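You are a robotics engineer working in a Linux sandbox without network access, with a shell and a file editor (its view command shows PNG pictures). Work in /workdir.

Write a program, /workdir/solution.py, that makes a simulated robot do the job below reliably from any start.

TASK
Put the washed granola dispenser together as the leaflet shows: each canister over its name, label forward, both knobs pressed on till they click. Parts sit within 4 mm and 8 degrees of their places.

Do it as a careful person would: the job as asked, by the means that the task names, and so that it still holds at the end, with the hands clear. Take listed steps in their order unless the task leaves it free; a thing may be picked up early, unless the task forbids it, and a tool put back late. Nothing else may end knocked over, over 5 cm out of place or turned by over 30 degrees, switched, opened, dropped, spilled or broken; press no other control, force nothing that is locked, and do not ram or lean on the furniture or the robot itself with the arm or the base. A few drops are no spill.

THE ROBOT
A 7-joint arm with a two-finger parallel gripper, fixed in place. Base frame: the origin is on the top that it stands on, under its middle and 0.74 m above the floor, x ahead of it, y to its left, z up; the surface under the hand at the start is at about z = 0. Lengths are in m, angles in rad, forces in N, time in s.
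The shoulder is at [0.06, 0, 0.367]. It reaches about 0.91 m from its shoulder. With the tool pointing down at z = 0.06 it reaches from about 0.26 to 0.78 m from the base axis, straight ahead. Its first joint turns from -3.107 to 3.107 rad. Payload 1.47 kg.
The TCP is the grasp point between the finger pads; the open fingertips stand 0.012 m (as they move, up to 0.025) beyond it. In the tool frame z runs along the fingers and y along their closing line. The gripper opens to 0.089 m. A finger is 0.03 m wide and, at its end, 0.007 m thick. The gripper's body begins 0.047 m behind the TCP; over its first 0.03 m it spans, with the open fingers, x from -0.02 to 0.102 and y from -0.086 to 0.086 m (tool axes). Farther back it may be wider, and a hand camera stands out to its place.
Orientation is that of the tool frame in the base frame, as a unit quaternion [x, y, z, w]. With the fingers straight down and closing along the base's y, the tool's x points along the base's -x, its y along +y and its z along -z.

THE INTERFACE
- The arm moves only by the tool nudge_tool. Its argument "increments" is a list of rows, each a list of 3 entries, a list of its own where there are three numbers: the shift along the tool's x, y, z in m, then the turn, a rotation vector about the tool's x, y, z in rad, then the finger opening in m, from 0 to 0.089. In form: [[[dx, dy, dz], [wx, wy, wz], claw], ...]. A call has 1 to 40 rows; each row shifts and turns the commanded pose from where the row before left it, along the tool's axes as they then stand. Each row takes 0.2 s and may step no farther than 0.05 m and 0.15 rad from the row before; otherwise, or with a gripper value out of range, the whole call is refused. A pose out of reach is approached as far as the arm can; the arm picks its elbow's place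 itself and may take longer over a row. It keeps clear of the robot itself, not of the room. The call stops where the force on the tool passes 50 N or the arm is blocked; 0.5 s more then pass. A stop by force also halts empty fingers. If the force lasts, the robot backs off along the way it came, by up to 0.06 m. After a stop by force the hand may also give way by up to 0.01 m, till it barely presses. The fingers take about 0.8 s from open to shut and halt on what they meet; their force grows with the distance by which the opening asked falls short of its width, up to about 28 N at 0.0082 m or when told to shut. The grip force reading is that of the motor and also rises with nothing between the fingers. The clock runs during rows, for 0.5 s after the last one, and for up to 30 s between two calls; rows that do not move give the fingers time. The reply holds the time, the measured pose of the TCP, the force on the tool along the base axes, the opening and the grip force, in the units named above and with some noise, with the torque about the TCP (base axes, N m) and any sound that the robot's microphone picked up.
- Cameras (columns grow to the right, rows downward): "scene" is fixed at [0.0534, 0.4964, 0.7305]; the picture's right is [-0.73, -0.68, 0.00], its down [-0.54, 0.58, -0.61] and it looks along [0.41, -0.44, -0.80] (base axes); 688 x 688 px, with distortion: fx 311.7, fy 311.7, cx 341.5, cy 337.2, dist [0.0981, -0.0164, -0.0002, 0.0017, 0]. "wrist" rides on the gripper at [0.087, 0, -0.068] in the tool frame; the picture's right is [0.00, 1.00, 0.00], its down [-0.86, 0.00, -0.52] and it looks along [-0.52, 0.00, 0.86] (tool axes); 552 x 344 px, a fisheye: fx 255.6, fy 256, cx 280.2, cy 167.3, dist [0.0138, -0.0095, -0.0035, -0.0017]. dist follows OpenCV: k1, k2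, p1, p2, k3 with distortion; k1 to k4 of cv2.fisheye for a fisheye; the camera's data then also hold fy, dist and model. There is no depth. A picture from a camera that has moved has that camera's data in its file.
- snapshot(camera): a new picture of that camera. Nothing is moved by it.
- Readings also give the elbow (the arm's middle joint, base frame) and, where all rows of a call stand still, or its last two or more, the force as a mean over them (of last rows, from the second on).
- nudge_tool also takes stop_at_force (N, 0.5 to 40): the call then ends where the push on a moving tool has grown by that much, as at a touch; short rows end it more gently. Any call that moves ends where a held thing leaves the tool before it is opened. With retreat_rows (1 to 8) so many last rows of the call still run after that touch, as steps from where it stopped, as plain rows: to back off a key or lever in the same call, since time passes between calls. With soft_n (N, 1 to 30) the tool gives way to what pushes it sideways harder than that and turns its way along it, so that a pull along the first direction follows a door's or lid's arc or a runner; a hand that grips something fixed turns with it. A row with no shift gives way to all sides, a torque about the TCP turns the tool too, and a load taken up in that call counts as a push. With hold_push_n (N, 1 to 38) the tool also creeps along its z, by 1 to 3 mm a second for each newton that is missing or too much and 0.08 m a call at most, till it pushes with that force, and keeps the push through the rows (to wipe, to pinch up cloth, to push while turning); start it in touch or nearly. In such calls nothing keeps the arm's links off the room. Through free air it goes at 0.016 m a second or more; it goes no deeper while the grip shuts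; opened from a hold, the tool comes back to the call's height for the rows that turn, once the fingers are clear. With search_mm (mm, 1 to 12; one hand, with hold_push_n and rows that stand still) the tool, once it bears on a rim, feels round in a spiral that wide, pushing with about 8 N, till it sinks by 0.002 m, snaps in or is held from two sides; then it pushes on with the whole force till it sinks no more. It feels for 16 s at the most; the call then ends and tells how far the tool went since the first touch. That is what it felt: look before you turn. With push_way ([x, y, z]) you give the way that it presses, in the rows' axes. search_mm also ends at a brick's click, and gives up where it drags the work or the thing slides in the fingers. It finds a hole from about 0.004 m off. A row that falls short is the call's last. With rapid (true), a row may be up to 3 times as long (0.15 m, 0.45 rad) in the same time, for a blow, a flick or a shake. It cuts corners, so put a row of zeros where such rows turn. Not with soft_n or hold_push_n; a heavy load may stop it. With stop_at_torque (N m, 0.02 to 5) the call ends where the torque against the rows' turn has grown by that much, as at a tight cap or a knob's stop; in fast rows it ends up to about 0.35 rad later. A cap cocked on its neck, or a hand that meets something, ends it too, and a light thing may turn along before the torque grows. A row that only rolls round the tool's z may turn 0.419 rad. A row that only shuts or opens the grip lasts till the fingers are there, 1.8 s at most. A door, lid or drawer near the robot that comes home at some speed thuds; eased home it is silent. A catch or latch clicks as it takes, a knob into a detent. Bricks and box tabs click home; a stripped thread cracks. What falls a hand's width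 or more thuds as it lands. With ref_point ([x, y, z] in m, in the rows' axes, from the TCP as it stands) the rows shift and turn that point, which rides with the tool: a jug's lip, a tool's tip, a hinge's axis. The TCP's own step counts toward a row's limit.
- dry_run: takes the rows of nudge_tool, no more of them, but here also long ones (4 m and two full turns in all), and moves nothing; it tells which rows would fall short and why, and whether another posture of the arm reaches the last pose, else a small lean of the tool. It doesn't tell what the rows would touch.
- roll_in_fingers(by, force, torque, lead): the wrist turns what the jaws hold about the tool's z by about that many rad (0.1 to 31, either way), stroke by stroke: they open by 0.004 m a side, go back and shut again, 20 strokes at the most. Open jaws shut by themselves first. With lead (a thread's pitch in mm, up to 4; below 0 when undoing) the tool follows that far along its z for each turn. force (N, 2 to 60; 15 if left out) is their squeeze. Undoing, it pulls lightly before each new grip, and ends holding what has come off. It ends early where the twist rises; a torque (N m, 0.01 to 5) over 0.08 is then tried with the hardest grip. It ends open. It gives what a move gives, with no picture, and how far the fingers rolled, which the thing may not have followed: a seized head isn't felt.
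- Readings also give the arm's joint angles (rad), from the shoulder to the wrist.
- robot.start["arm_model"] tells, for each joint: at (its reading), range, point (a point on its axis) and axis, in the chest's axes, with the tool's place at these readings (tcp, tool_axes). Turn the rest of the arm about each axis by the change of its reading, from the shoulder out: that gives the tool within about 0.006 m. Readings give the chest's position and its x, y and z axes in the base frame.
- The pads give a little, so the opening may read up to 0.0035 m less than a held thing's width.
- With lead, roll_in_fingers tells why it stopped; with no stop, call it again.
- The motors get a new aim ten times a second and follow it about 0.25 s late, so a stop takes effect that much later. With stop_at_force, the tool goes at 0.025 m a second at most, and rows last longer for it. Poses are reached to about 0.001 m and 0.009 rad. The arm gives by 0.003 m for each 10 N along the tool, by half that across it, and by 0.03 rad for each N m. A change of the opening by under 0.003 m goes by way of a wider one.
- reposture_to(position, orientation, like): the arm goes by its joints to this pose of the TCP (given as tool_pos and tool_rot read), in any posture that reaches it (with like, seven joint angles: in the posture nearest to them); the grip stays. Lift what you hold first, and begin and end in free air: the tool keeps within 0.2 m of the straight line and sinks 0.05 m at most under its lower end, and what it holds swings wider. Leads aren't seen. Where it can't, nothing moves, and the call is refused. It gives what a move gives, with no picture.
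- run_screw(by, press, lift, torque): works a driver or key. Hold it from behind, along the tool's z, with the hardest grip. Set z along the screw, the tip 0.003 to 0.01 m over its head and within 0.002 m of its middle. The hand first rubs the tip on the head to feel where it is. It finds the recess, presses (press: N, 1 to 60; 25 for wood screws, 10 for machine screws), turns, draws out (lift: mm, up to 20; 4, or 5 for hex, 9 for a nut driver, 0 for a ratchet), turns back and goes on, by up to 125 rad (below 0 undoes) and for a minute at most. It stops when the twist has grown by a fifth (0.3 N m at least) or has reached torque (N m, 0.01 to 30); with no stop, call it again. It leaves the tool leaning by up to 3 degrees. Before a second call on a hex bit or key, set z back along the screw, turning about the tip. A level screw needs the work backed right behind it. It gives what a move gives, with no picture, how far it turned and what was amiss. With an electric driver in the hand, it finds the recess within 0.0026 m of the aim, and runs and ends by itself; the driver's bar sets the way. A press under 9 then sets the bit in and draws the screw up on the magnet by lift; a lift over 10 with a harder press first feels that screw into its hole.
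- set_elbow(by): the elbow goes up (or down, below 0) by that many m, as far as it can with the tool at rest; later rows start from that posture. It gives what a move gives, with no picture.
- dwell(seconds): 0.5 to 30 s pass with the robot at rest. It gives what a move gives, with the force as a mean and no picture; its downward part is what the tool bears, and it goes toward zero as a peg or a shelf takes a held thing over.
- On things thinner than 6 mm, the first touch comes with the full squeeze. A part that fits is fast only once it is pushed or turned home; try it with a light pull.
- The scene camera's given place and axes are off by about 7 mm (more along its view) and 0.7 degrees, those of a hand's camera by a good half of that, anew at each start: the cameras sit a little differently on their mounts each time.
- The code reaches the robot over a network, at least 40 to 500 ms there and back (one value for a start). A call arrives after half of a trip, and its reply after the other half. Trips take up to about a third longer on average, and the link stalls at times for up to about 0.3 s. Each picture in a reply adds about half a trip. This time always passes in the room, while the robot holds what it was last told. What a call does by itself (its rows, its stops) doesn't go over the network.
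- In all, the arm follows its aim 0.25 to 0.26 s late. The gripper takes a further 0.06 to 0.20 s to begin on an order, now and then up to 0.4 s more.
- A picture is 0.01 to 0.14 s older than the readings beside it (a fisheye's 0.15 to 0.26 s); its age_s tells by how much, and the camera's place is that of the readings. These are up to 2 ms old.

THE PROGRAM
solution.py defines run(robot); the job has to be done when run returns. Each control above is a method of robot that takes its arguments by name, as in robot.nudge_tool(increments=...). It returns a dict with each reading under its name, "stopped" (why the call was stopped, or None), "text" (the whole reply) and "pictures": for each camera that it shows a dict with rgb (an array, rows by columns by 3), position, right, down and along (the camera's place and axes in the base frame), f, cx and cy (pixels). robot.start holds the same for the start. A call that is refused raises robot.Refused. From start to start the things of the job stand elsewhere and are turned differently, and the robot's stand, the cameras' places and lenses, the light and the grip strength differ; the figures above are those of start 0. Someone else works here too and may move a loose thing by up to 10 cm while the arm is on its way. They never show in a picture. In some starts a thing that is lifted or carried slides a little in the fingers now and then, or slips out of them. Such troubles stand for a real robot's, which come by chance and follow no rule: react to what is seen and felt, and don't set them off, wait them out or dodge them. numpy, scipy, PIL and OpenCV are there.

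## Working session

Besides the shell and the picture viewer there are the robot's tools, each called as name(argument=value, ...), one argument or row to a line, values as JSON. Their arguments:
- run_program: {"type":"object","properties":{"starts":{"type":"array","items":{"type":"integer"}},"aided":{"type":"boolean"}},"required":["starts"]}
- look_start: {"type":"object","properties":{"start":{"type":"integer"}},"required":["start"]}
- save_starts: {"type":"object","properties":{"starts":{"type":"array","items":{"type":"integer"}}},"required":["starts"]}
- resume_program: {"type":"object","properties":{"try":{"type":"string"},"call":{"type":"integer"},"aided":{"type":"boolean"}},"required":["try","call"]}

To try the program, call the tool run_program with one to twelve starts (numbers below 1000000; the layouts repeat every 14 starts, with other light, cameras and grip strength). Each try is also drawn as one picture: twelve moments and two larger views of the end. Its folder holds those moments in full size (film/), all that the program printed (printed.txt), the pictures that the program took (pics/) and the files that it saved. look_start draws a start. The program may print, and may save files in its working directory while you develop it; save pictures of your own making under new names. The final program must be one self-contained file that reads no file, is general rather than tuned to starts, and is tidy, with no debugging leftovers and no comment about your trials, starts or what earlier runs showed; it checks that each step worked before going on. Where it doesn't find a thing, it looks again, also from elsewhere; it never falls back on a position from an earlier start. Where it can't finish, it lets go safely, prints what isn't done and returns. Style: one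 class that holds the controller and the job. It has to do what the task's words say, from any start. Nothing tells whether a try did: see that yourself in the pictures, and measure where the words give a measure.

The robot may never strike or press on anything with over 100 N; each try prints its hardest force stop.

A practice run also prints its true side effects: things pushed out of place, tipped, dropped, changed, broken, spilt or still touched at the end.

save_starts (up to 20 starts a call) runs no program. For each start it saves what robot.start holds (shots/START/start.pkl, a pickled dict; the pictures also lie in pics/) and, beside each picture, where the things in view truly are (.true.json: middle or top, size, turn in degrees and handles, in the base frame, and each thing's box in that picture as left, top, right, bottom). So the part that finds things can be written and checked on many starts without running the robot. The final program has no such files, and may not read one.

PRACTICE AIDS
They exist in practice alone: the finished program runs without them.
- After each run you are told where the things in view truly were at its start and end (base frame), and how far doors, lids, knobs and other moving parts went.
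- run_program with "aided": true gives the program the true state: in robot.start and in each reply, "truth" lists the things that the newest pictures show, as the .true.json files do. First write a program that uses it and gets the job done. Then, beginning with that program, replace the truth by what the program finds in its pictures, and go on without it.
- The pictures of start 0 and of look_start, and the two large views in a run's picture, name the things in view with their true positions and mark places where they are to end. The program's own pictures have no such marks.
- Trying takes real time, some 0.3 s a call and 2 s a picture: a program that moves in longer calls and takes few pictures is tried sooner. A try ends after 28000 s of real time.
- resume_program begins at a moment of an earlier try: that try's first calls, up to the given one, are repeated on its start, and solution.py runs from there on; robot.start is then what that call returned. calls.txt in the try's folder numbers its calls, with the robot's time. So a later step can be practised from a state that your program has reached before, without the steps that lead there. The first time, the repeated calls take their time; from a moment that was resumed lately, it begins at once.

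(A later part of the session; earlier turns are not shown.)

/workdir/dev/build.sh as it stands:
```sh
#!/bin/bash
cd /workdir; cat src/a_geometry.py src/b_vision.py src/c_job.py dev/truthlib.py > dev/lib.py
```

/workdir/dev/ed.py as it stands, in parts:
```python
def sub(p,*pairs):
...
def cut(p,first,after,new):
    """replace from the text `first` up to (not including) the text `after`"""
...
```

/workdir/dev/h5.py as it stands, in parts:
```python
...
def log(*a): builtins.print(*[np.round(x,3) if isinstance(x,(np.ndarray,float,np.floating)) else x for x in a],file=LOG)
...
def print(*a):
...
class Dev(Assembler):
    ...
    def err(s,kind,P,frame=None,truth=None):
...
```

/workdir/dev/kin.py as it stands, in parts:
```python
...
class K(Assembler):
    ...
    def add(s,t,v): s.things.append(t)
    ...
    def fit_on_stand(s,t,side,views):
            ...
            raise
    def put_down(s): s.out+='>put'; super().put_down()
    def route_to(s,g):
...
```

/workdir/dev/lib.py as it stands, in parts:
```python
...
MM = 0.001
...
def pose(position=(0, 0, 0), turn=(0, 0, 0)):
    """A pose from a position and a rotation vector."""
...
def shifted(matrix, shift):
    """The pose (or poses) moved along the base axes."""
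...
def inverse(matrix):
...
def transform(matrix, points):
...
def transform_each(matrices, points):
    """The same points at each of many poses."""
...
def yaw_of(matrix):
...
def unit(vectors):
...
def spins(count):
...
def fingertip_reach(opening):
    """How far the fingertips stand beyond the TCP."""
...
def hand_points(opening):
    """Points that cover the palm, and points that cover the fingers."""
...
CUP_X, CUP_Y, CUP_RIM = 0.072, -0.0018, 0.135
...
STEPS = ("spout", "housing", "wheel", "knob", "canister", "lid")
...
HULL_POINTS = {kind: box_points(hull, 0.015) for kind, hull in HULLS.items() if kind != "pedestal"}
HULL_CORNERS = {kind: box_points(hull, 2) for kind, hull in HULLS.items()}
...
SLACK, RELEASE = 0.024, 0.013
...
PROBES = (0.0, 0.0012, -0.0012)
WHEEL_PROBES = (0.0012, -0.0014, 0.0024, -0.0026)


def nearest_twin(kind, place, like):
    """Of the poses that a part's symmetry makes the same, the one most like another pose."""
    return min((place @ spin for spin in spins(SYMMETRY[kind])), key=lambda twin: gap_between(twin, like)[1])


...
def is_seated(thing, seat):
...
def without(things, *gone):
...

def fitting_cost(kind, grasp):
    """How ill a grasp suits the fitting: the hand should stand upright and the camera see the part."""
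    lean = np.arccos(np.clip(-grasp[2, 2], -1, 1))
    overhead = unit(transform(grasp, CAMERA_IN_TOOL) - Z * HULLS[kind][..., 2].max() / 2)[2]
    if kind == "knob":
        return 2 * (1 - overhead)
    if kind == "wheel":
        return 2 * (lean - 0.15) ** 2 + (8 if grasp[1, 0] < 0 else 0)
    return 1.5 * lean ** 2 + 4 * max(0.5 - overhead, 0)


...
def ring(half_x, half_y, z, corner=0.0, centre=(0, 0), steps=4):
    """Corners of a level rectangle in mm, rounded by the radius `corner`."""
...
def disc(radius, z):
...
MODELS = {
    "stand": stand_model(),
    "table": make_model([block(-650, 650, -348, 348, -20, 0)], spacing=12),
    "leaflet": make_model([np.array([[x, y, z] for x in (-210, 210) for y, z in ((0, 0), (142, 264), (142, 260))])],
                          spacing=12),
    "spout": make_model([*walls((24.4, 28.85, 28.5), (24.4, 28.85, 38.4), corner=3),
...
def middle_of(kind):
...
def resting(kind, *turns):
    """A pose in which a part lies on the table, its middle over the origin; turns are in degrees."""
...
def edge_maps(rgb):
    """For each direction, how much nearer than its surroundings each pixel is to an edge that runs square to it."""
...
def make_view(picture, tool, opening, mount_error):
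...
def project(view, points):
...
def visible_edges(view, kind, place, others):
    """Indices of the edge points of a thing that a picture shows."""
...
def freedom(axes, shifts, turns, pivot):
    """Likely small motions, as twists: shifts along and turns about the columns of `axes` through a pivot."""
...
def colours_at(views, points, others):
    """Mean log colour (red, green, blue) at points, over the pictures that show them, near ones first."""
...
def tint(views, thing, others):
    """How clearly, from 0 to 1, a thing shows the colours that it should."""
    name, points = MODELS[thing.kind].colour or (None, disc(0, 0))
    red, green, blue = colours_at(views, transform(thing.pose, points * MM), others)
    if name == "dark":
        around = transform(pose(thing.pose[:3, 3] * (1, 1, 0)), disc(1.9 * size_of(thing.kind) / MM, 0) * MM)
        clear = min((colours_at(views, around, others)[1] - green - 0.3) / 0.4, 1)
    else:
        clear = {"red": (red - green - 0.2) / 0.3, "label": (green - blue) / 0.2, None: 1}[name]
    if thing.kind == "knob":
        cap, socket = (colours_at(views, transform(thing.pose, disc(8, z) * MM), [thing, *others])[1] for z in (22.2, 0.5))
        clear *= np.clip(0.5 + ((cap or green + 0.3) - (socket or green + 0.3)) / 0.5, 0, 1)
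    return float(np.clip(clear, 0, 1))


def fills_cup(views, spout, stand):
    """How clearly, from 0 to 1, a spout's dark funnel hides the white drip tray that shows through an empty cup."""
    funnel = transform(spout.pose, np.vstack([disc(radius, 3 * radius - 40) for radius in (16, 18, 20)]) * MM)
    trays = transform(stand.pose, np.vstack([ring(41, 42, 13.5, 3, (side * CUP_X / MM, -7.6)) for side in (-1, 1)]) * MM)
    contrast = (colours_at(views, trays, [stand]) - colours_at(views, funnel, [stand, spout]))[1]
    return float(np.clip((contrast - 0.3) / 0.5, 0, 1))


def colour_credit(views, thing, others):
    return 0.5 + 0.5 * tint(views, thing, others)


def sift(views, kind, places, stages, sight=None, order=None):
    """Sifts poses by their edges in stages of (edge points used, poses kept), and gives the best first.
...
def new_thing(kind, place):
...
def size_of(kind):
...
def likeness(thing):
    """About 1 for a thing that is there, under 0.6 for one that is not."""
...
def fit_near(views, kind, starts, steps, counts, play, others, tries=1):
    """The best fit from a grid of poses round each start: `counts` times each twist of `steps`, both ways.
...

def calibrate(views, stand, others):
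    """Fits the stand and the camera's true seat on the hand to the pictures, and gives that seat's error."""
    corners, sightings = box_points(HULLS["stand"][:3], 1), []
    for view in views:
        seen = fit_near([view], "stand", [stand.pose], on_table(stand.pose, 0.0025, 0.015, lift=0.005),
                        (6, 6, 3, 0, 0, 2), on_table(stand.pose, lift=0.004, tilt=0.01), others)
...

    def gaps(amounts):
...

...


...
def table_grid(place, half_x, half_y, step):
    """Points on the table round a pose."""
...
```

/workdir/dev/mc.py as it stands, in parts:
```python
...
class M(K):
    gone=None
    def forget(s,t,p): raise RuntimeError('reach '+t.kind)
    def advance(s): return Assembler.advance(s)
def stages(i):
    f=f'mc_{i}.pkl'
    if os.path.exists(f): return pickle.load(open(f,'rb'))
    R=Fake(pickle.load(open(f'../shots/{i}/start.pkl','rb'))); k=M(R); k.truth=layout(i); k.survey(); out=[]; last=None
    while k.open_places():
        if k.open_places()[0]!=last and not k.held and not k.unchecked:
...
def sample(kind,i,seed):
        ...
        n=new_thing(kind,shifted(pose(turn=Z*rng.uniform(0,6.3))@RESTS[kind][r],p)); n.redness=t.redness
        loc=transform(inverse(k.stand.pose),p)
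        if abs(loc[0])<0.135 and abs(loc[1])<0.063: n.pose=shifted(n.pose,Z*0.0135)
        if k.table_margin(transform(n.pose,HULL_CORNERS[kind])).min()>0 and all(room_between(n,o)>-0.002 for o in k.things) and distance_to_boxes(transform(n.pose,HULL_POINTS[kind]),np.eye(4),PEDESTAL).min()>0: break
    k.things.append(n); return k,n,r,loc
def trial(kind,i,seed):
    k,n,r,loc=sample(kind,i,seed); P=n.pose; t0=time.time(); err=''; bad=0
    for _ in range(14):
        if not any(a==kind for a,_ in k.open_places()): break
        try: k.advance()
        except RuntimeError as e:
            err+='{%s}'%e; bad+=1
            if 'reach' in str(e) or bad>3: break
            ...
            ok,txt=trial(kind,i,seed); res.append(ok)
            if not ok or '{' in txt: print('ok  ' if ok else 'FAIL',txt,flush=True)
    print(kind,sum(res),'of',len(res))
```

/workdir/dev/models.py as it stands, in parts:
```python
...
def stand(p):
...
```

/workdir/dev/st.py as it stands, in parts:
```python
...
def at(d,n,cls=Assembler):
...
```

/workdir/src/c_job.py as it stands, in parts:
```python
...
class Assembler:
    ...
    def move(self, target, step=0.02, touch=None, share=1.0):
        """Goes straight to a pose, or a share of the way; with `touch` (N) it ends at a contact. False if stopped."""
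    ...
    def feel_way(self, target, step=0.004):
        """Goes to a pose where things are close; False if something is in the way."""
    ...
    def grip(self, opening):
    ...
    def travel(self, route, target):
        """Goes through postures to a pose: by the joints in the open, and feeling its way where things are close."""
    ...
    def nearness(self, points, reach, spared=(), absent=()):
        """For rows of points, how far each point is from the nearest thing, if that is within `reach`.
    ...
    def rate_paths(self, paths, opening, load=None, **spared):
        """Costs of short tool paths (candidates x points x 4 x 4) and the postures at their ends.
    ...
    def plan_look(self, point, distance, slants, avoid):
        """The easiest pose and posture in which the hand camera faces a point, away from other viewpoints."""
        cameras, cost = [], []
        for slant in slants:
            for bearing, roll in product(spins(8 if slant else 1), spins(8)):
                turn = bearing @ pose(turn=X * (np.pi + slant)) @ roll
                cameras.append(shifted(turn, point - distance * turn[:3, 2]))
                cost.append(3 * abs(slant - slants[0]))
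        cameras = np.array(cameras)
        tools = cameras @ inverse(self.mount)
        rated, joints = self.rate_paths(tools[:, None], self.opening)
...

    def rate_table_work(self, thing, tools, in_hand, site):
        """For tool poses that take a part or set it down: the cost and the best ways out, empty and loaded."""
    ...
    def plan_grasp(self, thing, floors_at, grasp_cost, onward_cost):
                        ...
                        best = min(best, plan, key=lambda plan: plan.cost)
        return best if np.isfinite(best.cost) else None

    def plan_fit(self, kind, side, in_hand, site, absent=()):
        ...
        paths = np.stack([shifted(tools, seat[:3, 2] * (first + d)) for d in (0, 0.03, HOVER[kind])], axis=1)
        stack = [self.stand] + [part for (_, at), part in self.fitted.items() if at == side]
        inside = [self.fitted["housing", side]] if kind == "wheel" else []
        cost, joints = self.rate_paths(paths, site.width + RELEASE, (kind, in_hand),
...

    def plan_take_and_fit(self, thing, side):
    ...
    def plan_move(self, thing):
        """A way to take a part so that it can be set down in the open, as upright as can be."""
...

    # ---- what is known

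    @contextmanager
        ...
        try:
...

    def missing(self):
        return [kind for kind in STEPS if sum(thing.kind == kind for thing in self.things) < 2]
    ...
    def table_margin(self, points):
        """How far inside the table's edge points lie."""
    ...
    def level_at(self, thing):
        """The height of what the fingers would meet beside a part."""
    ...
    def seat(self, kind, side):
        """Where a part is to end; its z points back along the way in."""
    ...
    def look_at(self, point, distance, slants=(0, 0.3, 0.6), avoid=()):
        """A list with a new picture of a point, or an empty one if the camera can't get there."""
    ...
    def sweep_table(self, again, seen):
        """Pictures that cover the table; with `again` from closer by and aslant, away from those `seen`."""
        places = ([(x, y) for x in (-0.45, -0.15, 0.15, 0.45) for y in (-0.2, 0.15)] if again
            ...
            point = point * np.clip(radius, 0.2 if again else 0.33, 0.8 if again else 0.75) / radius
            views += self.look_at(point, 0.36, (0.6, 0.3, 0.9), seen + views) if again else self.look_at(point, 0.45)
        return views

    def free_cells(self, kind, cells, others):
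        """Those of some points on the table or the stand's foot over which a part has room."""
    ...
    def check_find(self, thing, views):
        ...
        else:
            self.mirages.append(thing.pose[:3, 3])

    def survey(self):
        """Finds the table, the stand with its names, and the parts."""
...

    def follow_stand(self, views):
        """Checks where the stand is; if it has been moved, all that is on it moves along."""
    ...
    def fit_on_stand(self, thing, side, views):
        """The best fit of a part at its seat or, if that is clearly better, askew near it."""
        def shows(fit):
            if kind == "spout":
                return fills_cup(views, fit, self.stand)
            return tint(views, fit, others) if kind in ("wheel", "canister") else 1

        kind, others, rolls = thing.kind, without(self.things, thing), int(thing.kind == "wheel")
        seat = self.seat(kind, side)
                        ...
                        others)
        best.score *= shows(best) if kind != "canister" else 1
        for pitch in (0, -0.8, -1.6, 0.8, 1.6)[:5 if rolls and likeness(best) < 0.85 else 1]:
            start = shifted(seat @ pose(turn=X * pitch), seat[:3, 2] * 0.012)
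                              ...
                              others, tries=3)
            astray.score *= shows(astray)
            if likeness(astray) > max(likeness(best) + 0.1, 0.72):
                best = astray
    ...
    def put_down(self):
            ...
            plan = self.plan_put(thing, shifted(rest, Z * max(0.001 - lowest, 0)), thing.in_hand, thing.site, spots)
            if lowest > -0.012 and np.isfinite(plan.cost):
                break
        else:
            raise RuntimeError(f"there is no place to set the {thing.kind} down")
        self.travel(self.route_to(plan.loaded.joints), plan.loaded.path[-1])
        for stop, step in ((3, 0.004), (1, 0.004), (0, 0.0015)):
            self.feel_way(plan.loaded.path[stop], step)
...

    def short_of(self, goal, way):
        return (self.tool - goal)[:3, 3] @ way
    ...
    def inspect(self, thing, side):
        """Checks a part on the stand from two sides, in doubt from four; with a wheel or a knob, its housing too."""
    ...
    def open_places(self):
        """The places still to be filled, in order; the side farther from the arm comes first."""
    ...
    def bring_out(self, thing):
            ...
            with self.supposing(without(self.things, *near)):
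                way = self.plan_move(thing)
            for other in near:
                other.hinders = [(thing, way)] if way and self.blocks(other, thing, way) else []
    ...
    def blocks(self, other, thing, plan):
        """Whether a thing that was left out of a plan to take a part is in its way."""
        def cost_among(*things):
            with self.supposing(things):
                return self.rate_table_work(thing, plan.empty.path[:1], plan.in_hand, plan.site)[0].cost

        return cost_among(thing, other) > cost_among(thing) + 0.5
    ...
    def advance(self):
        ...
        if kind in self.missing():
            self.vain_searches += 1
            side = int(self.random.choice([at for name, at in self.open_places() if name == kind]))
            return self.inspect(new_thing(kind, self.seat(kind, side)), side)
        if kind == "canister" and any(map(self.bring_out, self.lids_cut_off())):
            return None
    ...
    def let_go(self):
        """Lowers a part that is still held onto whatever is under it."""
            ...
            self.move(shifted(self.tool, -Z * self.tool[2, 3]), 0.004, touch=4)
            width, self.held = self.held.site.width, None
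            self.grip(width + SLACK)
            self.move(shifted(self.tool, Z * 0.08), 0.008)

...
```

```bash
cd /workdir/dev; cat > e42.py <<'E'
from ed import *
sub('a','''def fitting_cost(kind, grasp):''','''def downward_turns(slants, rolls):
    """Turns that point z down, aslant by each of some angles from eight sides, with that angle."""
    return [(bearing @ pose(turn=X * (np.pi + slant)) @ roll, slant)
            for slant in slants for bearing, roll in product(spins(8 if slant else 1), spins(rolls))]


def fitting_cost(kind, grasp):''')
sub('c','''        cameras, cost = [], []
        for slant in slants:
            for bearing, roll in product(spins(8 if slant else 1), spins(8)):
                turn = bearing @ pose(turn=X * (np.pi + slant)) @ roll
                cameras.append(shifted(turn, point - distance * turn[:3, 2]))
                cost.append(3 * abs(slant - slants[0]))
        cameras = np.array(cameras)
''','''        turns, slant = map(np.array, zip(*downward_turns(slants, 8)))
        cameras, cost = shifted(turns, point - distance * turns[:, :3, 2]), 3 * np.abs(slant - slants[0])
''',
'''    # ---- what is known
''','''    def pushes_for(self, thing):
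        """Level shifts, the best first, by which a part would slide freely to where the hand has more room."""
        shifts = np.array([length * (self.stand.pose @ spin)[:3, 0] for length in (0.1, 0.06, 0.03) for spin in spins(16)] + [0 * X])
        ends = (transform(thing.pose, middle_of(thing.kind)) + shifts) * (1, 1, 0)
        merit = (self.nearness(ends[:, None] + Z * 0.11, 0.11, absent=[thing])[:, 0] - 0.05 * np.linalg.norm(shifts, axis=1)
                 - np.maximum(np.abs(np.linalg.norm(ends, axis=1) - 0.48) - 0.15, 0) - np.maximum(0.1 - self.table_margin(ends), 0))
        outline = transform(thing.pose, HULL_POINTS[thing.kind]) + Z * 0.004
        room = np.min([self.nearness(outline + share * shifts[:, None], 0.01, absent=[thing]).min(axis=1)
                       for share in np.linspace(0.2, 1, 5)], axis=0)
        return [shifts[k] for k in np.argsort(-merit) if merit[k] > merit[-1] + 0.008 and room[k] > min(room[-1], 0) - 0.003]

    def plan_push(self, thing):
        """A way to push a part toward the open with shut fingers; None if there is none."""
        turns = pose(turn=Z * yaw_of(self.stand.pose)) @ np.array([turn for turn, _ in downward_turns((0, 0.4, 0.8, 1.05, 1.25), 4)])
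        fingers, outline = transform_each(turns, hand_points(0)[1]), transform(thing.pose, MODELS[thing.kind].corners)
        heights, middle = self.level_at(thing) + 0.004 - fingers[..., 2].min(axis=1), outline.mean(axis=0)
        low = fingers[..., 2] + heights[:, None] < outline[:, 2].max()
        for push in self.pushes_for(thing):
            way = unit(push)
            tips = (middle - turns[:, :3, 2] * fingertip_reach(0)) * (1, 1, 0) + Z * heights[:, None]
            overlap = np.where(low, (fingers + tips[:, None]) @ way, -np.inf).max(axis=1) - (outline @ way).min()
            tools = shifted(turns, tips - way * (overlap[:, None] + 0.008))
            push = push + 0.008 * way
            cost = self.rate_paths(np.stack([shifted(tools, share * push) for share in np.linspace(0, 1, 5)], 1), 0, absent=[thing])[0]
            paths = np.stack([shifted(tools, -back * tools[:, :3, 2]) for back in (0, 0.03, 0.06, 0.09)], 1)[np.isfinite(cost)]
            if len(paths):
                costs, joints = self.rate_paths(paths, 0, spare_fingers=[thing])
                best = (costs + cost[np.isfinite(cost)]).argmin()
                if np.isfinite(costs[best]):
                    return SimpleNamespace(push=push, path=paths[best], joints=joints[best])
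        return None

    # ---- what is known
''',
'''    def short_of(self, goal, way):''','''    def push_out(self, thing):
        """Pushes a part that can't be taken toward the open; it then has to be found anew."""
        plan, end = self.plan_push(thing), thing.pose
        try:
            if plan:
                self.grip(0)
                self.travel(self.route_to(plan.joints), plan.path[-1])
                if self.feel_way(plan.path[0]):
                    self.move(shifted(plan.path[0], plan.push), 0.003, touch=3)
                    self.move(plan.path[0], 0.008)
                    end = shifted(end, plan.push)
                self.move(plan.path[-1], 0.008)
        finally:
            self.forget(thing, end)

    def short_of(self, goal, way):''',
'''                self.mirages.append(thing.pose[:3, 3])
            self.forget(thing, thing.pose)
            raise RuntimeError(f"the {kind} is out of reach")''','''                self.mirages.append(thing.pose[:3, 3])
            self.push_out(thing)
            raise RuntimeError(f"the {kind} is out of reach")''')
E
./py e42.py; bash build.sh; python - <<'E'
s=open('/workdir/dev/mc.py').read()
s=s.replace('''    def forget(s,t,p): raise RuntimeError('reach '+t.kind)
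''','''    def forget(s,t,p):
        d=np.linalg.norm((p-t.pose)[:3,3])
        if d<0.001: raise RuntimeError('reach '+t.kind)
        s.out+=' push%.0f'%(1000*d); t.pose=p.copy(); t.moves=0; loc=transform(inverse(s.stand.pose),transform(p,middle_of(t.kind)))
        if abs(loc[0])>0.145 or abs(loc[1])>0.074: t.pose[2,3]-=max(transform(p,MODELS[t.kind].corners)[:,2].min(),0)
        raise RuntimeError('pushed')
''').replace("err+='{%s}'%e; bad+=1","err+='{%s}'%e*(str(e)!='pushed'); bad+=1").replace("if not ok or '{' in txt:","if not ok or '{' in txt or 'push' in txt:").replace("bad>3","bad>5").replace("range(14):\n        if not any","range(20):\n        if not any")
s=s.replace("        loc=transform(inverse(k.stand.pose),p)\n","        if os.environ.get('FOOT'): p=transform(k.stand.pose,(rng.uniform(-.13,.13),rng.uniform(-.06,.06),0)); n.pose[:2,3]+=(p-transform(n.pose,middle_of(kind)))[:2]\n        loc=transform(inverse(k.stand.pose),p)\n")
open('/workdir/dev/mc.py','w').write(s)
E
(FOOT=1 timeout 500 ./py mc.py spout 0 2 > m1.txt 2>&1 &) ; FOOT=1 timeout 500 ./py mc.py knob 0 2 > m2.txt 2>&1; sleep 20; cat m1.txt m2.txt | cut -c1-200
```

```text
ok   spout L0 s0 rest0 loc [0.06 0.01] r 0.51  push68 caC4.2/8>put sp4.4/48  22s
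ok   knob L0 s1 rest1 loc [-0.01 -0.05] r 0.55  kn1.6/56 push108 kn2.9/17  4s
FAIL knob L2 s0 rest2 loc [-0.09  0.03] r 0.63  kn3.7/32 {reach knob} 5s
FAIL knob L2 s1 rest0 loc [0.08 0.03] r 0.46  {reach knob} 4s
ok   knob L4 s0 rest2 loc [-0.06  0.04] r 0.35  kn2.1/48 ca1.3/0>put kn5.1/68[rt 4 7s]>put[rt None 9s]>put[rt None 10s]>put[rt 5 11s] kn1.9/15 {there is no clear way}{there is no clear way} 52s
FAIL knob L6 s0 rest2 loc [ 0.05 -0.01] r 0.51  {reach knob} 4s
ok   knob L6 s1 rest1 loc [-0.09  0.05] r 0.38  kn2.4/47 push38 push108 kn5.9/20[rt 5 3s]  12s
FAIL knob L8 s0 rest0 loc [-0.02 -0.01] r 0.41  kn1.8/47 push38 {reach knob} 10s
FAIL knob L11 s0 rest0 loc [-0.    0.01] r 0.44  {reach knob} 2s
FAIL knob L12 s1 rest0 loc [-0.07  0.03] r 0.38  {reach knob} 3s
knob 22 of 28
```

```bash
cd /workdir/dev; sleep 120; cat m1.txt | cut -c1-200; ps aux | grep mc.py | head -3
```

```text
ok   spout L0 s0 rest0 loc [0.06 0.01] r 0.51  push68 caC4.2/8>put sp4.4/48  22s
agent    12328  0.0  0.0   7696  3196 ?        S    06:28   0:00 timeout 500 ./py mc.py spout 0 2
agent    12353  0.0  0.0   4320  2672 ?        S    06:34   0:00 grep mc.py
```

```bash
cd /workdir/dev; pkill -f mc.py; sed -i 's/all(room_between(n,o)>-0.002 for o in k.things)/all(room_between(n,o)>(-0.007 if o.kind=="stand" and n.pose[2,3]>0.012 else -0.002) for o in k.things)/' mc.py; (FOOT=1 timeout 400 ./py mc.py spout 0 2 > m1.txt 2>&1 &) ; FOOT=1 timeout 400 ./py mc.py wheel 0 2 > m2.txt 2>&1; sleep 20; cat m1.txt m2.txt | cut -c1-200
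```

```text
ok   spout L0 s0 rest0 loc [0.06 0.01] r 0.51  push68 caC4.2/8>put sp4.4/48  22s
FAIL spout L1 s0 rest2 loc [-0.02  0.01] r 0.43  sp0.9/0 {reach spout} 1s
FAIL spout L3 s0 rest0 loc [-0.09  0.03] r 0.42  caA1.0/0>put {reach spout} 11s
FAIL spout L4 s0 rest1 loc [-0.08  0.04] r 0.32  ca1.9/0>put sp8.7/69>put[rt None 6s]>put[rt None 7s]>put[rt None 8s]>put[rt None 7s]>put[rt None 7s]>put[rt None 6s] {there is no clear way}{there is n
FAIL spout L6 s1 rest1 loc [0.1  0.06] r 0.56  sp1.0/7 {reach spout} 2s
FAIL spout L7 s0 rest2 loc [0.08 0.04] r 0.46  {reach spout} 1s
FAIL spout L10 s0 rest0 loc [ 0.09 -0.01] r 0.59  push108 {reach spout} 3s
FAIL spout L10 s1 rest1 loc [-0.01  0.01] r 0.49  {reach spout} 1s
FAIL wheel L0 s0 rest0 loc [ 0. -0.] r 0.56  wh1.4/15 {reach wheel} 1s
ok   wheel L1 s1 rest0 loc [-0.03 -0.  ] r 0.43  push108 whD5.3/34  5s
FAIL wheel L2 s0 rest0 loc [-0.11 -0.02] r 0.63  {reach wheel} 1s
FAIL wheel L9 s1 rest0 loc [-0.01 -0.  ] r 0.46  {reach wheel} 0s
FAIL wheel L10 s0 rest0 loc [-0.03 -0.03] r 0.48  push38 {reach wheel} 1s
FAIL wheel L10 s1 rest0 loc [ 0.03 -0.02] r 0.54  push38 {reach wheel} 2s
FAIL wheel L12 s0 rest0 loc [-0.1  0. ] r 0.34  {reach wheel} 1s
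wheel 22 of 28
```

```bash
cd /workdir/dev; cat > e43.py <<'E'
from ed import *
cut('c','    def plan_push(self, thing):','    # ---- what is known','''    def rate_pushes(self, thing, tools, push):
        """For poses of the shut hand behind a part: the cost of the push, the way in from behind and its first posture."""
        strokes = np.stack([shifted(tools, share * push) for share in np.linspace(0, 1, 5)], axis=1)
        paths = np.stack([shifted(tools, -back * tools[:, :3, 2]) for back in (0, 0.03, 0.06, 0.09)], axis=1)
        cost, joints = self.rate_paths(strokes, 0, absent=[thing])
        good = np.isfinite(cost)
        if good.any():
            cost[good], joints[good] = self.rate_paths(paths[good], 0, spare_fingers=[thing])
        return cost, paths, joints

    def plan_push(self, thing):
        """A way to push a part toward the open with shut fingers; None if there is none."""
        outline, level = transform(thing.pose, MODELS[thing.kind].corners), self.level_at(thing)
        turns = pose(turn=Z * yaw_of(self.stand.pose)) @ np.array([turn for turn, _ in downward_turns(PUSH_SLANTS, 4)])
        turns = shifted(turns, outline.mean(axis=0) * (1, 1, 0) - turns[:, :3, 2] * fingertip_reach(0))
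        turns[:, 2, 3] += level + 0.004 - transform_each(turns, hand_points(0)[1])[..., 2].min(axis=1)
        turns = np.vstack([shifted(turns, Z * lift - back * turns[:, :3, 2]) for lift, back in product((0, 0.008), (0, 0.012))])
        fingers = transform_each(turns, hand_points(0)[1])
        for push in self.pushes_for(thing):
            way = unit(push)
            overlap = np.where(fingers[..., 2] < outline[:, 2].max(), fingers @ way, -1).max(axis=1) - (outline @ way).min()
            tools, push = shifted(turns, -way * (overlap[:, None] + 0.008)), push + 0.008 * way
            cost, paths, joints = self.rate_pushes(thing, tools, push)
            best = (cost + np.arange(len(cost)) / len(cost)).argmin()
            if np.isfinite(cost[best]):
                return SimpleNamespace(push=push, path=paths[best], joints=joints[best],
                                       rate=lambda: self.rate_pushes(thing, tools[[best]], push)[0][0])
        return None

''')
sub('a','''def nearest_twin(''','''def nearest_twin(''','''WHEEL_PROBES = (0.0012, -0.0014, 0.0024, -0.0026)
''','''WHEEL_PROBES = (0.0012, -0.0014, 0.0024, -0.0026)
# How far from upright the hand may be when it pushes a part, which may lie under the cups.
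PUSH_SLANTS = (0, 0.4, 0.8, 1.05, 1.25, 1.35)
''')
sub('c','''        return best if np.isfinite(best.cost) else None
''','''        best.rate = lambda: self.rate_table_work(thing, best.empty.path[:1], best.in_hand, best.site)[0].cost
        return best if np.isfinite(best.cost) else None
''','''                way = self.plan_move(thing)
''','''                way = self.plan_move(thing) or self.plan_push(thing)
''','''                return self.rate_table_work(thing, plan.empty.path[:1], plan.in_hand, plan.site)[0].cost
''','''                return plan.rate()
''','''was left out of a plan to take a part is in its way''','''was left out of a plan to take or push a part is in its way''')
E
./py e43.py; bash build.sh; sed -i 's/rng.uniform(-.06,.06),0))/rng.triangular(-.07,-.07,.06),0))/' mc.py;  (FOOT=1 timeout 500 ./py mc.py spout 0 2 > m1.txt 2>&1 &) ; FOOT=1 timeout 500 ./py mc.py wheel 0 2 > m2.txt 2>&1; sleep 60; cat m1.txt m2.txt | cut -c1-200
```

```text
ok   spout L0 s0 rest0 loc [ 0.06 -0.03] r 0.50  push108 sp2.7/7  4s
ok   spout L0 s1 rest1 loc [-0.13 -0.01] r 0.68  wh1.9/7>put push108 sp2.9/21>put sp2.2/42  17s
ok   spout L3 s0 rest0 loc [-0.09 -0.01] r 0.42  ho2.0/8>put ho2.6/15>put push108 sp3.3/0  19s
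FAIL spout L3 s1 rest1 loc [ 0.01 -0.01] r 0.52  {reach spout} 1s
ok   spout L5 s0 rest2 loc [-0.12 -0.07] r 0.53  wh3.1/7>put push108 sp5.2/44>put sp3.3/26  24s
ok   spout L6 s1 rest1 loc [0.1  0.04] r 0.56  sp1.0/7 ca3.4/0>put push38 caB5.4/0>put sp2.5/29>put sp3.5/34  52s
FAIL spout L8 s1 rest1 loc [0.03 0.01] r 0.48  {reach spout} 2s
FAIL wheel L9 s1 rest0 loc [-0.01 -0.03] r 0.45  {reach wheel} 3s
ok   wheel L10 s0 rest0 loc [-0.03 -0.05] r 0.47  push108 push108 whA2.1/19  6s
ok   wheel L12 s0 rest0 loc [-0.1  -0.03] r 0.33  push108 whH3.9/7>put[rt 4 3s] whB2.2/17  9s
wheel 27 of 28
```

```bash
cd /workdir/dev; cat > e44.py <<'E'
from ed import *
sub('c','''for length in (0.1, 0.06, 0.03) for spin''','''for length in (0.2, 0.14, 0.1, 0.06, 0.03) for spin''','''for share in np.linspace(0, 1, 5)], axis=1)
        paths''','''for share in np.linspace(0, 1, 7)], axis=1)
        paths''','''- 0.05 * np.linalg.norm(shifts, axis=1)''','''- 0.15 * np.linalg.norm(shifts, axis=1)''')
E
./py e44.py; bash build.sh; cat > y4.py <<'E'
from st import *
rng=np.random.default_rng(int(sys.argv[1])); N=int(sys.argv[2]); S=float(sys.argv[3]); MASK=int(sys.argv[4])
def half(v,s,A):
    p=v.rec['pic']; rgb=cv2.resize(p['rgb'],None,fx=s,fy=s,interpolation=cv2.INTER_AREA)
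    w=make_view(dict(p,rgb=rgb,f=p['f']*s,fy=p['fy']*s,cx=(p['cx']+.5)*s-.5,cy=(p['cy']+.5)*s-.5),v.tool,v.rec['opening'],inverse(v.given)@v.camera)
    if MASK:
        trays=transform(A.stand.pose,np.vstack([ring(41,42,13.5,3,(x,-7.6)) for x in (-72,72)])*MM); white=colours_at([v],trays,[A.stand])[1]
        dark=cv2.erode(np.log(w.rgb[...,1]+10),np.ones((5,5),np.uint8))<white-1.0
        w.edges=np.where(dark,w.edges,-40).astype(np.int8)
    return w
def perched(A,views,kind,side):
    top=CUP_RIM; step=0.007
    cells=np.vstack([table_grid(A.seat('spout',side),3*step,3*step,step)+Z*(top-k*step) for k in range(7)])
    turns=[resting(kind,(Z,360*a),(X,np.degrees(np.arccos(2*b-1))),(Z,360*c)) for a,b,c in rng.random((N,3))]
    t0=time.time(); V=[half(v,S,A) for v in views]
    P=shifted(np.repeat(np.array(turns,np.float32),len(cells),0),np.tile(cells,(N,1)))
    left=P[sift(V,kind,P,((20,len(P)//20),(80,3000),(400,300)))].astype(float); G=[]
    t1=time.time()
    while len(left) and len(G)<8:
        p=left[0]; mid=transform(p,middle_of(kind))
        for vs,st in ((V,0.003),(views,0.001)):
            g=fit_near(vs,kind,[p],freedom(np.eye(3),[st]*3,[st/size_of(kind)]*3,mid),(2,2,3,2,2,2),freedom(np.eye(3),[0.003]*3,[0.08]*3,mid),A.things); p=g.pose
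        g.raw=likeness(g); g.score*=fills_cup(views,g,A.stand); G.append(g)
        left=left[(np.linalg.norm(left[:,:3,3]-left[0,:3,3],axis=1)>0.012)|(left[:,:3,2]@left[0,:3,2]<0.93)]
    return G,t1-t0,time.time()-t1
for d,ns,side in (('029_start79',(56,57,58),-1),('029_start79',(91,92,93),-1),('029_start83',(49,50,51),1),('029_start83',(49,50,51),-1)):
    A,_=at(d,ns[0]); V=[at(d,n)[1] for n in ns]
    A.things=[t for t in A.things if t.kind!='spout' or any(x is t for x in A.fitted.values())]
    H,a,b=perched(A,V,'spout',side)
    print(d,ns,'%.0f %.0f'%(a,b),np.array([g.raw for g in H]),np.array([likeness(g) for g in H]))
    h=max(H,key=likeness); print('   ',transform(inverse(A.stand.pose),transform(h.pose,middle_of('spout')))*1000,np.degrees(np.arccos(h.pose[2,2])),[(np.round(1000*transform(inverse(A.stand.pose),t['centre'])),t['tilt']) for t in V[0].rec['truth'] if 'spout' in t['name']][:1],flush=True)
E
./py y4.py 0 1500 0.5 0 > o0.txt & ./py y4.py 0 1500 0.5 1 > o1.txt; wait; cat o0.txt o1.txt
```

```text
029_start79 (56, 57, 58) 4 10 [0.81 0.62 0.66 1.01 0.64 0.61 0.66 0.67] [0.81 0.62 0.66 1.01 0.64 0.61 0.66 0.67]
    [-67.14  -1.16 124.13] 33.72767114594138 [(array([-68.,  -2., 124.]), 34)]
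029_start79 (91, 92, 93) 4 10 [0.58 0.56 0.54 0.55 0.57 0.56 0.58 0.55] [0.58 0.56 0.54 0.55 0.57 0.56 0.58 0.55]
    [-58.06  -9.2  148.84] 167.2882312179674 [(array([-68., -13., 149.]), 89)]
029_start83 (49, 50, 51) 3 10 [0.55 0.61 0.59 0.51 0.5  0.52 0.57 0.59] [0.55 0.61 0.59 0.51 0.5  0.52 0.57 0.59]
    [ 71.45  -3.54 152.11] 48.75069123807796 [(array([ 71., -11., 138.]), 53)]
029_start83 (49, 50, 51) 3 6 [0.44 0.76 0.71 0.43 0.64 0.61 0.51 0.62] [0.   0.12 0.   0.43 0.44 0.24 0.51 0.62]
    [-56.36 -26.83 134.78] 78.37473672359813 [(array([ 71., -11., 138.]), 53)]
029_start79 (56, 57, 58) 4 11 [0.8  0.8  0.68 0.67 0.72 0.69 1.01 0.63] [0.8  0.8  0.68 0.67 0.72 0.69 1.01 0.63]
    [-67.13  -1.23 124.19] 33.738044529639744 [(array([-68.,  -2., 124.]), 34)]
029_start79 (91, 92, 93) 4 10 [1.12 0.56 1.11 0.64 0.55 0.56 0.55 0.57] [1.12 0.56 1.11 0.64 0.55 0.56 0.55 0.57]
    [-67.16 -13.42 148.89] 88.76105110430083 [(array([-68., -13., 149.]), 89)]
029_start83 (49, 50, 51) 3 10 [0.59 0.99 0.68 0.59 0.7  0.99 0.73 0.7 ] [0.59 0.99 0.68 0.59 0.7  0.99 0.73 0.7 ]
    [ 71.65 -12.05 138.09] 53.10897063169211 [(array([ 71., -11., 138.]), 53)]
029_start83 (49, 50, 51) 3 6 [0.47 0.48 0.51 0.41 0.49 0.41 0.47 0.49] [0.47 0.48 0.51 0.41 0.45 0.41 0.47 0.49]
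    [-83.22  -2.22 174.21] 100.331132650435 [(array([ 71., -11., 138.]), 53)]
```

```bash
cd /workdir/dev; python - <<'E'
s=open('y4.py').read()
s=s.replace("    if MASK:\n","""    if MASK>=2:
        known=np.zeros(w.edges.shape,np.uint8)
        for t in [A.stand,*A.fitted.values()]:
            i=visible_edges(w,t.kind,t.pose,without(A.things,t)); M=lib.MODELS[t.kind]
            a,b=(project(w,transform(t.pose,M.points[i]+s*0.003*M.tangents[i]))[0] for s in (-1,1))
            d=np.arctan2((b-a)[:,0],-(b-a)[:,1])*8/np.pi
            for p,q,k in zip(a,b,d):
                for kk in (int(np.floor(k))%8,int(np.floor(k)+1)%8): cv2.line(known[kk],tuple(np.rint(p).astype(int)),tuple(np.rint(q).astype(int)),1,3)
        w.edges=np.where(known,np.minimum(w.edges,10),w.edges)
    if MASK in(1,3):
""")
open('y4.py','w').write(s)
E
./py y4.py 0 5000 0.5 0 > o0.txt & ./py y4.py 0 5000 0.5 2 > o1.txt; wait; cat o0.txt o1.txt
```

```text
029_start79 (56, 57, 58) 10 9 [1.01 0.81 0.64 0.68 0.62 0.68 0.66 0.63] [1.01 0.81 0.64 0.68 0.62 0.68 0.66 0.63]
    [-67.14  -1.19 124.15] 33.73939258841552 [(array([-68.,  -2., 124.]), 34)]
029_start79 (91, 92, 93) 10 7 [0.55 0.54 0.56 0.55 0.57 1.11 0.56 0.56] [0.55 0.54 0.56 0.55 0.57 1.11 0.56 0.56]
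    [-67.15 -13.42 148.88] 88.75920496742845 [(array([-68., -13., 149.]), 89)]
029_start83 (49, 50, 51) 8 6 [0.69 0.64 0.56 0.59 0.55 0.54 0.6  0.56] [0.69 0.64 0.56 0.59 0.55 0.54 0.6  0.56]
    [ 69.59  -3.33 149.85] 52.53084422101833 [(array([ 71., -11., 138.]), 53)]
029_start83 (49, 50, 51) 7 4 [0.63 0.7  0.62 0.7  0.44 0.72 0.49 0.56] [0.63 0.   0.62 0.22 0.44 0.07 0.49 0.  ]
    [-51.3  -22.1  158.11] 78.11381183339384 [(array([ 71., -11., 138.]), 53)]
029_start79 (56, 57, 58) 12 11 [0.69 0.54 0.63 0.56 0.59 0.56 0.64 0.51] [0.69 0.54 0.63 0.56 0.59 0.56 0.64 0.51]
    [-57.14  -6.67 132.37] 75.55268713336584 [(array([-68.,  -2., 124.]), 34)]
029_start79 (91, 92, 93) 10 7 [0.55 0.53 0.57 0.55 0.57 0.57 0.57 0.58] [0.55 0.53 0.57 0.55 0.57 0.57 0.57 0.58]
    [-63.86 -10.19 131.12] 17.205146409337026 [(array([-68., -13., 149.]), 89)]
029_start83 (49, 50, 51) 8 8 [0.68 0.56 0.69 0.58 0.48 0.58 0.52 0.43] [0.68 0.56 0.69 0.58 0.48 0.58 0.52 0.02]
    [ 71.12  11.02 155.05] 126.38039449306302 [(array([ 71., -11., 138.]), 53)]
029_start83 (49, 50, 51) 8 4 [0.49 0.58 0.33 0.42 0.49 0.46 0.47 0.4 ] [0.49 0.58 0.33 0.42 0.34 0.01 0.47 0.25]
    [-65.25  -7.81 156.84] 113.45039003473744 [(array([ 71., -11., 138.]), 53)]
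```

```bash
cd /workdir/dev; cat > e45.py <<'E'
from ed import *
cut('b','def fills_cup(','def colour_credit(','''def tray_shade(views, stand):
    """The log brightness of the stand's white drip trays."""
    rims = np.vstack([ring(41, 42, 13.5, 3, (side * CUP_X / MM, -7.6)) for side in (-1, 1)])
    return colours_at(views, transform(stand.pose, rims * MM), [stand])[1]


def tint_on_stand(views, thing, stand, others):
    """How clearly a part over a cup shows its colour: a wheel is red, a spout's dark funnel hides the white tray."""
    if thing.kind != "spout":
        return tint(views, thing, others) if thing.kind in ("wheel", "canister") else 1.0
    funnel = transform(thing.pose, np.vstack([disc(radius, 3 * radius - 40) for radius in (16, 18, 20)]) * MM)
    return float(np.clip((tray_shade(views, stand) - colours_at(views, funnel, [stand, thing])[1] - 0.3) / 0.5, 0, 1))


''')
sub('b','''        around = transform(pose(thing.pose[:3, 3] * (1, 1, 0)), disc(1.9 * size_of(thing.kind) / MM, 0) * MM)
        clear = min((colours_at(views, around, others)[1] - green - 0.3) / 0.4, 1)
''','''        radius, under = 1.9 * size_of(thing.kind) / MM, thing.pose[:3, 3] * (1, 1, 0)
        shades = (colours_at(views, under + disc(radius + more, 0) * MM, others)[1] for more in (0, 50, 100))
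        clear = min((next(filter(None, shades), 0) - green - 0.3) / 0.4, 1)
''','''def calibrate(views, stand, others):''','''def coarse_view(view, kind, stand):
    """A picture at half its size, in which only the edges beside a part's colour count."""
    rgb = cv2.resize(view.rgb, None, fx=0.5, fy=0.5, interpolation=cv2.INTER_AREA)
    red, green, _ = np.log(rgb + 10).transpose(2, 0, 1)
    name, _ = MODELS[kind].colour or (None, None)
    coloured = {"dark": green < tray_shade([view], stand) - 1, "red": red > green + 0.3}.get(name, green > 0)
    edges = np.where(cv2.dilate(coloured.astype(np.uint8), np.ones((5, 5))), edge_maps(rgb), np.int8(-40))
    changes = dict(rgb=rgb, edges=edges, focal=[f / 2 for f in view.focal], centre=[c / 2 - 0.25 for c in view.centre])
    return SimpleNamespace(**{**vars(view), **changes})


def find_askew(views, kind, top, stand, others, random):
    """The likeliest parts of a kind that lie, turned in any way, on what has its top at a pose."""
    size, middle, coarse = size_of(kind), middle_of(kind), [coarse_view(view, kind, stand) for view in views]
    cells = transform(top, np.array(list(product(range(-3, 4), range(-3, 4), range(-3, 5)))) * size / 5)
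    turns = np.array([pose(turn=turn) @ pose(-middle) for turn in Rotation.from_quat(random.normal(size=(4000, 4))).as_rotvec()])
    left = []
    for cell in cells:
        left += list(shifted(turns, cell)[sift(coarse, kind, shifted(turns, cell), ((20, 200), (80, 20)))])
    left, found = np.array(left)[sift(coarse, kind, left, ((400, 300),))], []
    while len(left) and len(found) < 10:
        fit, pivot = new_thing(kind, left[0]), transform(left[0], middle)
        for pictures, step in ((coarse, 0.09), (views, 0.03)):
            fit = fit_near(pictures, kind, [fit.pose], freedom(np.eye(3), [step * size] * 3, [step] * 3, pivot),
                           (2, 2, 3, 2, 2, 2), freedom(np.eye(3), [0.003] * 3, [0.08] * 3, pivot), others)
        fit.score *= tint_on_stand(views, fit, stand, others)
        found.append(fit)
        left = left[(np.linalg.norm((left - left[0])[:, :3, 3], axis=1) > 0.35 * size) | (left[:, :3, 2] @ left[0, :3, 2] < 0.93)]
    return found


def calibrate(views, stand, others):''')
sub('c','''        def shows(fit):
            if kind == "spout":
                return fills_cup(views, fit, self.stand)
            return tint(views, fit, others) if kind in ("wheel", "canister") else 1

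''','','''        best.score *= shows(best) if kind != "canister" else 1
''','''        best.score *= tint_on_stand(views, best, self.stand, others) if kind != "canister" else 1
''','''            astray.score *= shows(astray)
''','''            astray.score *= tint_on_stand(views, astray, self.stand, others)
''','''    def follow_stand(self, views):''','''    def search_dispenser(self, kind):
        """Looks for a missing part on the dispenser: it may have fallen into its seat or lie askew on top."""
        for side in (-1, 1):
            heights = [transform(part.pose, HULL_CORNERS[part.kind])[:, 2].max() for part in self.stack_on(side)]
            top, views = self.stand.pose @ pose((side * CUP_X, CUP_Y, max([CUP_RIM, *heights]))), []
            for _ in range(3):
                views += self.look_at(top[:3, 3], np.clip(7 * size_of(kind), 0.22, 0.35), (0.4, 0.2, 0.7), views)
            fits, empty = find_askew(views, kind, top, self.stand, self.things, self.random), (kind, side) not in self.fitted
            fits += [self.fit_on_stand(new_thing(kind, self.seat(kind, side)), side, views)] if empty else []
            for fit in sorted(fits, key=likeness, reverse=True):
                if likeness(fit) > 0.84 and (empty or not is_seated(fit, self.seat(kind, side))):
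                    self.add(fit, views)
                    self.unchecked = [(fit, side)] if empty else []
                    return
        self.vain_searches += 1
        raise RuntimeError(f"the {kind} is nowhere to be seen")

    def follow_stand(self, views):''','''            self.vain_searches += 1
            side = int(self.random.choice([at for name, at in self.open_places() if name == kind]))
            return self.inspect(new_thing(kind, self.seat(kind, side)), side)
''','''            return self.search_dispenser(kind)
''','''        stack = [self.stand] + [part for (_, at), part in self.fitted.items() if at == side]
''','''        stack = [self.stand, *self.stack_on(side)]
''','''    def missing(self):''','''    def stack_on(self, side):
        return [part for (_, at), part in self.fitted.items() if at == side]

    def missing(self):''','''            views += self.look_at(point, 0.36, (0.6, 0.3, 0.9), seen + views) if again else self.look_at(point, 0.45)
''','''            views += self.look_at(point, 0.36, (0.6, 0.3, 0.9), seen + views) if again else self.look_at(point, 0.45)
        for side in (-1, 0, 1) if again else ():
            views += self.look_at(transform(self.stand.pose, (side * CUP_X, 0, 0.04)), 0.34, (1, 0.8), views)
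''','''with `again` from closer by and aslant, away from those `seen`.''','''with `again` aslant, away from those `seen`, and under the cups too.''')
E
./py e45.py; bash build.sh; cat > y4.py <<'E'
from st import *
rng=np.random.default_rng(int(sys.argv[1]))
for d,ns,side in (('029_start79',(56,57,58),-1),('029_start79',(91,92,93),-1),('029_start83',(49,50,51),1),('029_start83',(73,74,75),1),('029_start83',(49,50,51),-1)):
    A,_=at(d,ns[0]); V=[at(d,n)[1] for n in ns]
    A.things=[t for t in A.things if t.kind!='spout' or any(x is t for x in A.fitted.values())]
    t0=time.time(); H=find_askew(V,'spout',A.stand.pose@pose((side*CUP_X,CUP_Y,CUP_RIM)),A.stand,A.things,rng)
    print(d,ns,'%.0f'%(time.time()-t0),np.array([likeness(g) for g in H]))
    h=max(H,key=likeness); print('   ',transform(inverse(A.stand.pose),transform(h.pose,middle_of('spout')))*1000,np.degrees(np.arccos(h.pose[2,2])),[(np.round(1000*transform(inverse(A.stand.pose),t['centre'])),t['tilt']) for t in V[0].rec['truth'] if 'spout' in t['name']][:1],flush=True)
print({k:round(size_of(k),3) for k in STEPS})
E
./py y4.py 0 > o0.txt 2>&1 & ./py y4.py 1 > o1.txt 2>&1; wait; cat o0.txt o1.txt
```

```text
029_start79 (56, 57, 58) 20 [1.01 1.01 0.7  0.69 0.78 0.68 0.68 1.01 0.76 0.7 ]
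    [-67.15  -1.23 124.2 ] 33.7075050757115 [(array([-68.,  -2., 124.]), 34)]
029_start79 (91, 92, 93) 19 [1.12 1.12 0.59 0.55 0.56 0.66 0.57 1.12 0.54 0.56]
    [-67.16 -13.42 148.89] 88.75571741995584 [(array([-68., -13., 149.]), 89)]
029_start83 (49, 50, 51) 20 [0.57 0.79 0.99 0.64 0.99 0.64 0.7  0.55 0.54 0.54]
    [ 71.65 -12.05 138.09] 53.10712565410503 [(array([ 71., -11., 138.]), 53)]
029_start83 (73, 74, 75) 20 [0.7  0.56 0.64 0.73 0.56 0.97 0.74 0.72 0.59 0.97]
    [ 71.66 -11.99 138.24] 53.2021651612065 [(array([ 71., -11., 138.]), 53)]
029_start83 (49, 50, 51) 15 [0.01 0.45 0.63 0.24 0.44 0.   0.14 0.49 0.43 0.43]
    [-94.38  -2.61 156.47] 126.15493438498588 [(array([ 71., -11., 138.]), 53)]
{'spout': np.float64(0.032), 'housing': np.float64(0.039), 'wheel': np.float64(0.03), 'knob': np.float64(0.019), 'canister': np.float64(0.073), 'lid': np.float64(0.05)}
029_start79 (56, 57, 58) 18 [1.01 0.7  0.69 0.84 0.68 0.84 0.77 0.67 0.78 0.67]
    [-67.13  -1.24 124.21] 33.744432755131804 [(array([-68.,  -2., 124.]), 34)]
029_start79 (91, 92, 93) 13 [1.12 0.58 0.65 0.53 1.12 0.63 0.59 0.66 0.56 0.83]
    [-67.15 -13.42 148.89] 88.76244780999981 [(array([-68., -13., 149.]), 89)]
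029_start83 (49, 50, 51) 13 [0.99 0.56 0.57 0.99 0.99 0.99 0.59 0.99 0.99 0.56]
    [ 71.66 -12.05 138.09] 53.106259571542196 [(array([ 71., -11., 138.]), 53)]
029_start83 (73, 74, 75) 15 [0.97 0.58 0.97 0.73 0.98 0.56 0.65 0.51 0.56 0.97]
    [ 71.65 -11.99 138.27] 53.23080791712634 [(array([ 71., -11., 138.]), 53)]
029_start83 (49, 50, 51) 11 [0.6  0.47 0.47 0.46 0.01 0.41 0.44 0.3  0.   0.27]
    [-94.96  -1.24 154.01] 123.55044301396721 [(array([ 71., -11., 138.]), 53)]
{'spout': np.float64(0.032), 'housing': np.float64(0.039), 'wheel': np.float64(0.03), 'knob': np.float64(0.019), 'canister': np.float64(0.073), 'lid': np.float64(0.05)}
```

```bash
cd /workdir/dev; cat > e46.py <<'E'
from ed import *
sub('c','''            if lowest > -0.012 and np.isfinite(plan.cost):
                break
        else:
            raise RuntimeError(f"there is no place to set the {thing.kind} down")
        self.travel(self.route_to(plan.loaded.joints), plan.loaded.path[-1])
''','''            route = self.route_to(plan.loaded.joints) if lowest > -0.012 and np.isfinite(plan.cost) else None
            if route:
                break
        else:
            self.let_go()
            raise RuntimeError(f"there is no way to set the {thing.kind} down in the open")
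        self.travel(route, plan.loaded.path[-1])
''','''            width, self.held = self.held.site.width, None
            self.grip(width + SLACK)
''','''            thing, self.held = self.held, None
            self.forget(thing, self.tool)
            self.grip(thing.site.width + SLACK)
''')
sub('h','''    def put_down(s):''','''    def push_out(s,t):
        log('PUSH',t.kind,t.pose[:3,3]); super().push_out(t); log('PRINT Setback pushed to',s.lost_at[-1])
    def search_dispenser(s,kind):
        super().search_dispenser(kind); t=s.things[-1]; log('PRINT Setback ondisp',s.tag,likeness(t),s.err(t.kind,t.pose))
    def put_down(s):''')
E
./py e46.py; bash build.sh; cat > y5.py <<'E'
from st import *
rng=np.random.default_rng(0)
for d,ns,side in (('029_start79',(56,57,58),-1),('029_start79',(91,92,93),-1),('029_start83',(49,50,51),1)):
    A,_=at(d,ns[0]); V=[at(d,n)[1] for n in ns]
    A.things=[t for t in A.things if t.kind!='spout' or any(x is t for x in A.fitted.values())]
    h=max(find_askew(V,'spout',A.stand.pose@pose((side*CUP_X,CUP_Y,CUP_RIM)),A.stand,A.things,rng),key=likeness); A.things.append(h)
    p=A.plan_take_and_fit(h,side); q=A.plan_move(h); r=A.plan_push(h)
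    print(d,[(round(x.cost,1),x.site.width) if x else None for x in (p,q)],r and r.push)
E
./py y5.py; grep -n "ADV\|CHAOS\|slipped" ../runs/029_start{79,80,83}/log.txt | cut -c1-80 | awk -F: '{c[$1]++; if(c[$1]<16) print}' | sed 's/.*start//' | tr '\n' '|'
```

```text
029_start79 [(np.float64(6.5), 0.0045000000000000005), (np.float64(6.2), 0.0045000000000000005)] [0.08 0.19 0.  ]
029_start79 [(np.float64(5.5), 0.0045000000000000005), (np.float64(5.2), 0.0045000000000000005)] [0.08 0.19 0.  ]
029_start83 [(np.float64(5.6), 0.0045000000000000005), (np.float64(5.8), 0.0045000000000000005)] [-0.06 -0.14  0.  ]
79/log.txt:17:ADV 52|79/log.txt:22:ADV 64|79/log.txt:48:ADV 128|79/log.txt:50:ADV 133|79/log.txt:55:PRINT CHAOS spout 0.94 0.22|79/log.txt:56:PRINT Setback: the spout slipped out of the finge|79/log.txt:57:ADV 154|79/log.txt:78:ADV 240|79/log.txt:83:PRINT CHAOS spout 0.51 0.25|79/log.txt:84:PRINT Setback: the spout slipped out of the finge|79/log.txt:85:ADV 259|79/log.txt:108:ADV 299|79/log.txt:130:ADV 376|79/log.txt:150:ADV 416|79/log.txt:171:ADV 501|80/log.txt:17:ADV 52|80/log.txt:22:ADV 64|80/log.txt:30:ADV 94|80/log.txt:32:ADV 99|80/log.txt:37:PRINT CHAOS spout 0.73 0.21|80/log.txt:38:PRINT Setback: the spout slipped out of the finge|80/log.txt:39:ADV 119|80/log.txt:64:ADV 177|80/log.txt:86:PRINT CHAOS spout 0.43 0.24|80/log.txt:87:PRINT Setback: the spout slipped out of the finge|80/log.txt:88:ADV 224|80/log.txt:107:ADV 253|80/log.txt:126:ADV 282|80/log.txt:145:ADV 311|80/log.txt:164:ADV 340|83/log.txt:17:ADV 52|83/log.txt:22:PRINT CHAOS spout 0.61 0.2|83/log.txt:23:PRINT Setback: the spout slipped out of the finge|83/log.txt:24:ADV 72|83/log.txt:46:PRINT CHAOS spout 0.63 0.23|83/log.txt:47:PRINT Setback: the spout slipped out of the finge|83/log.txt:48:ADV 123|83/log.txt:69:ADV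 206|83/log.txt:90:ADV 287|83/log.txt:111:ADV 369|
```

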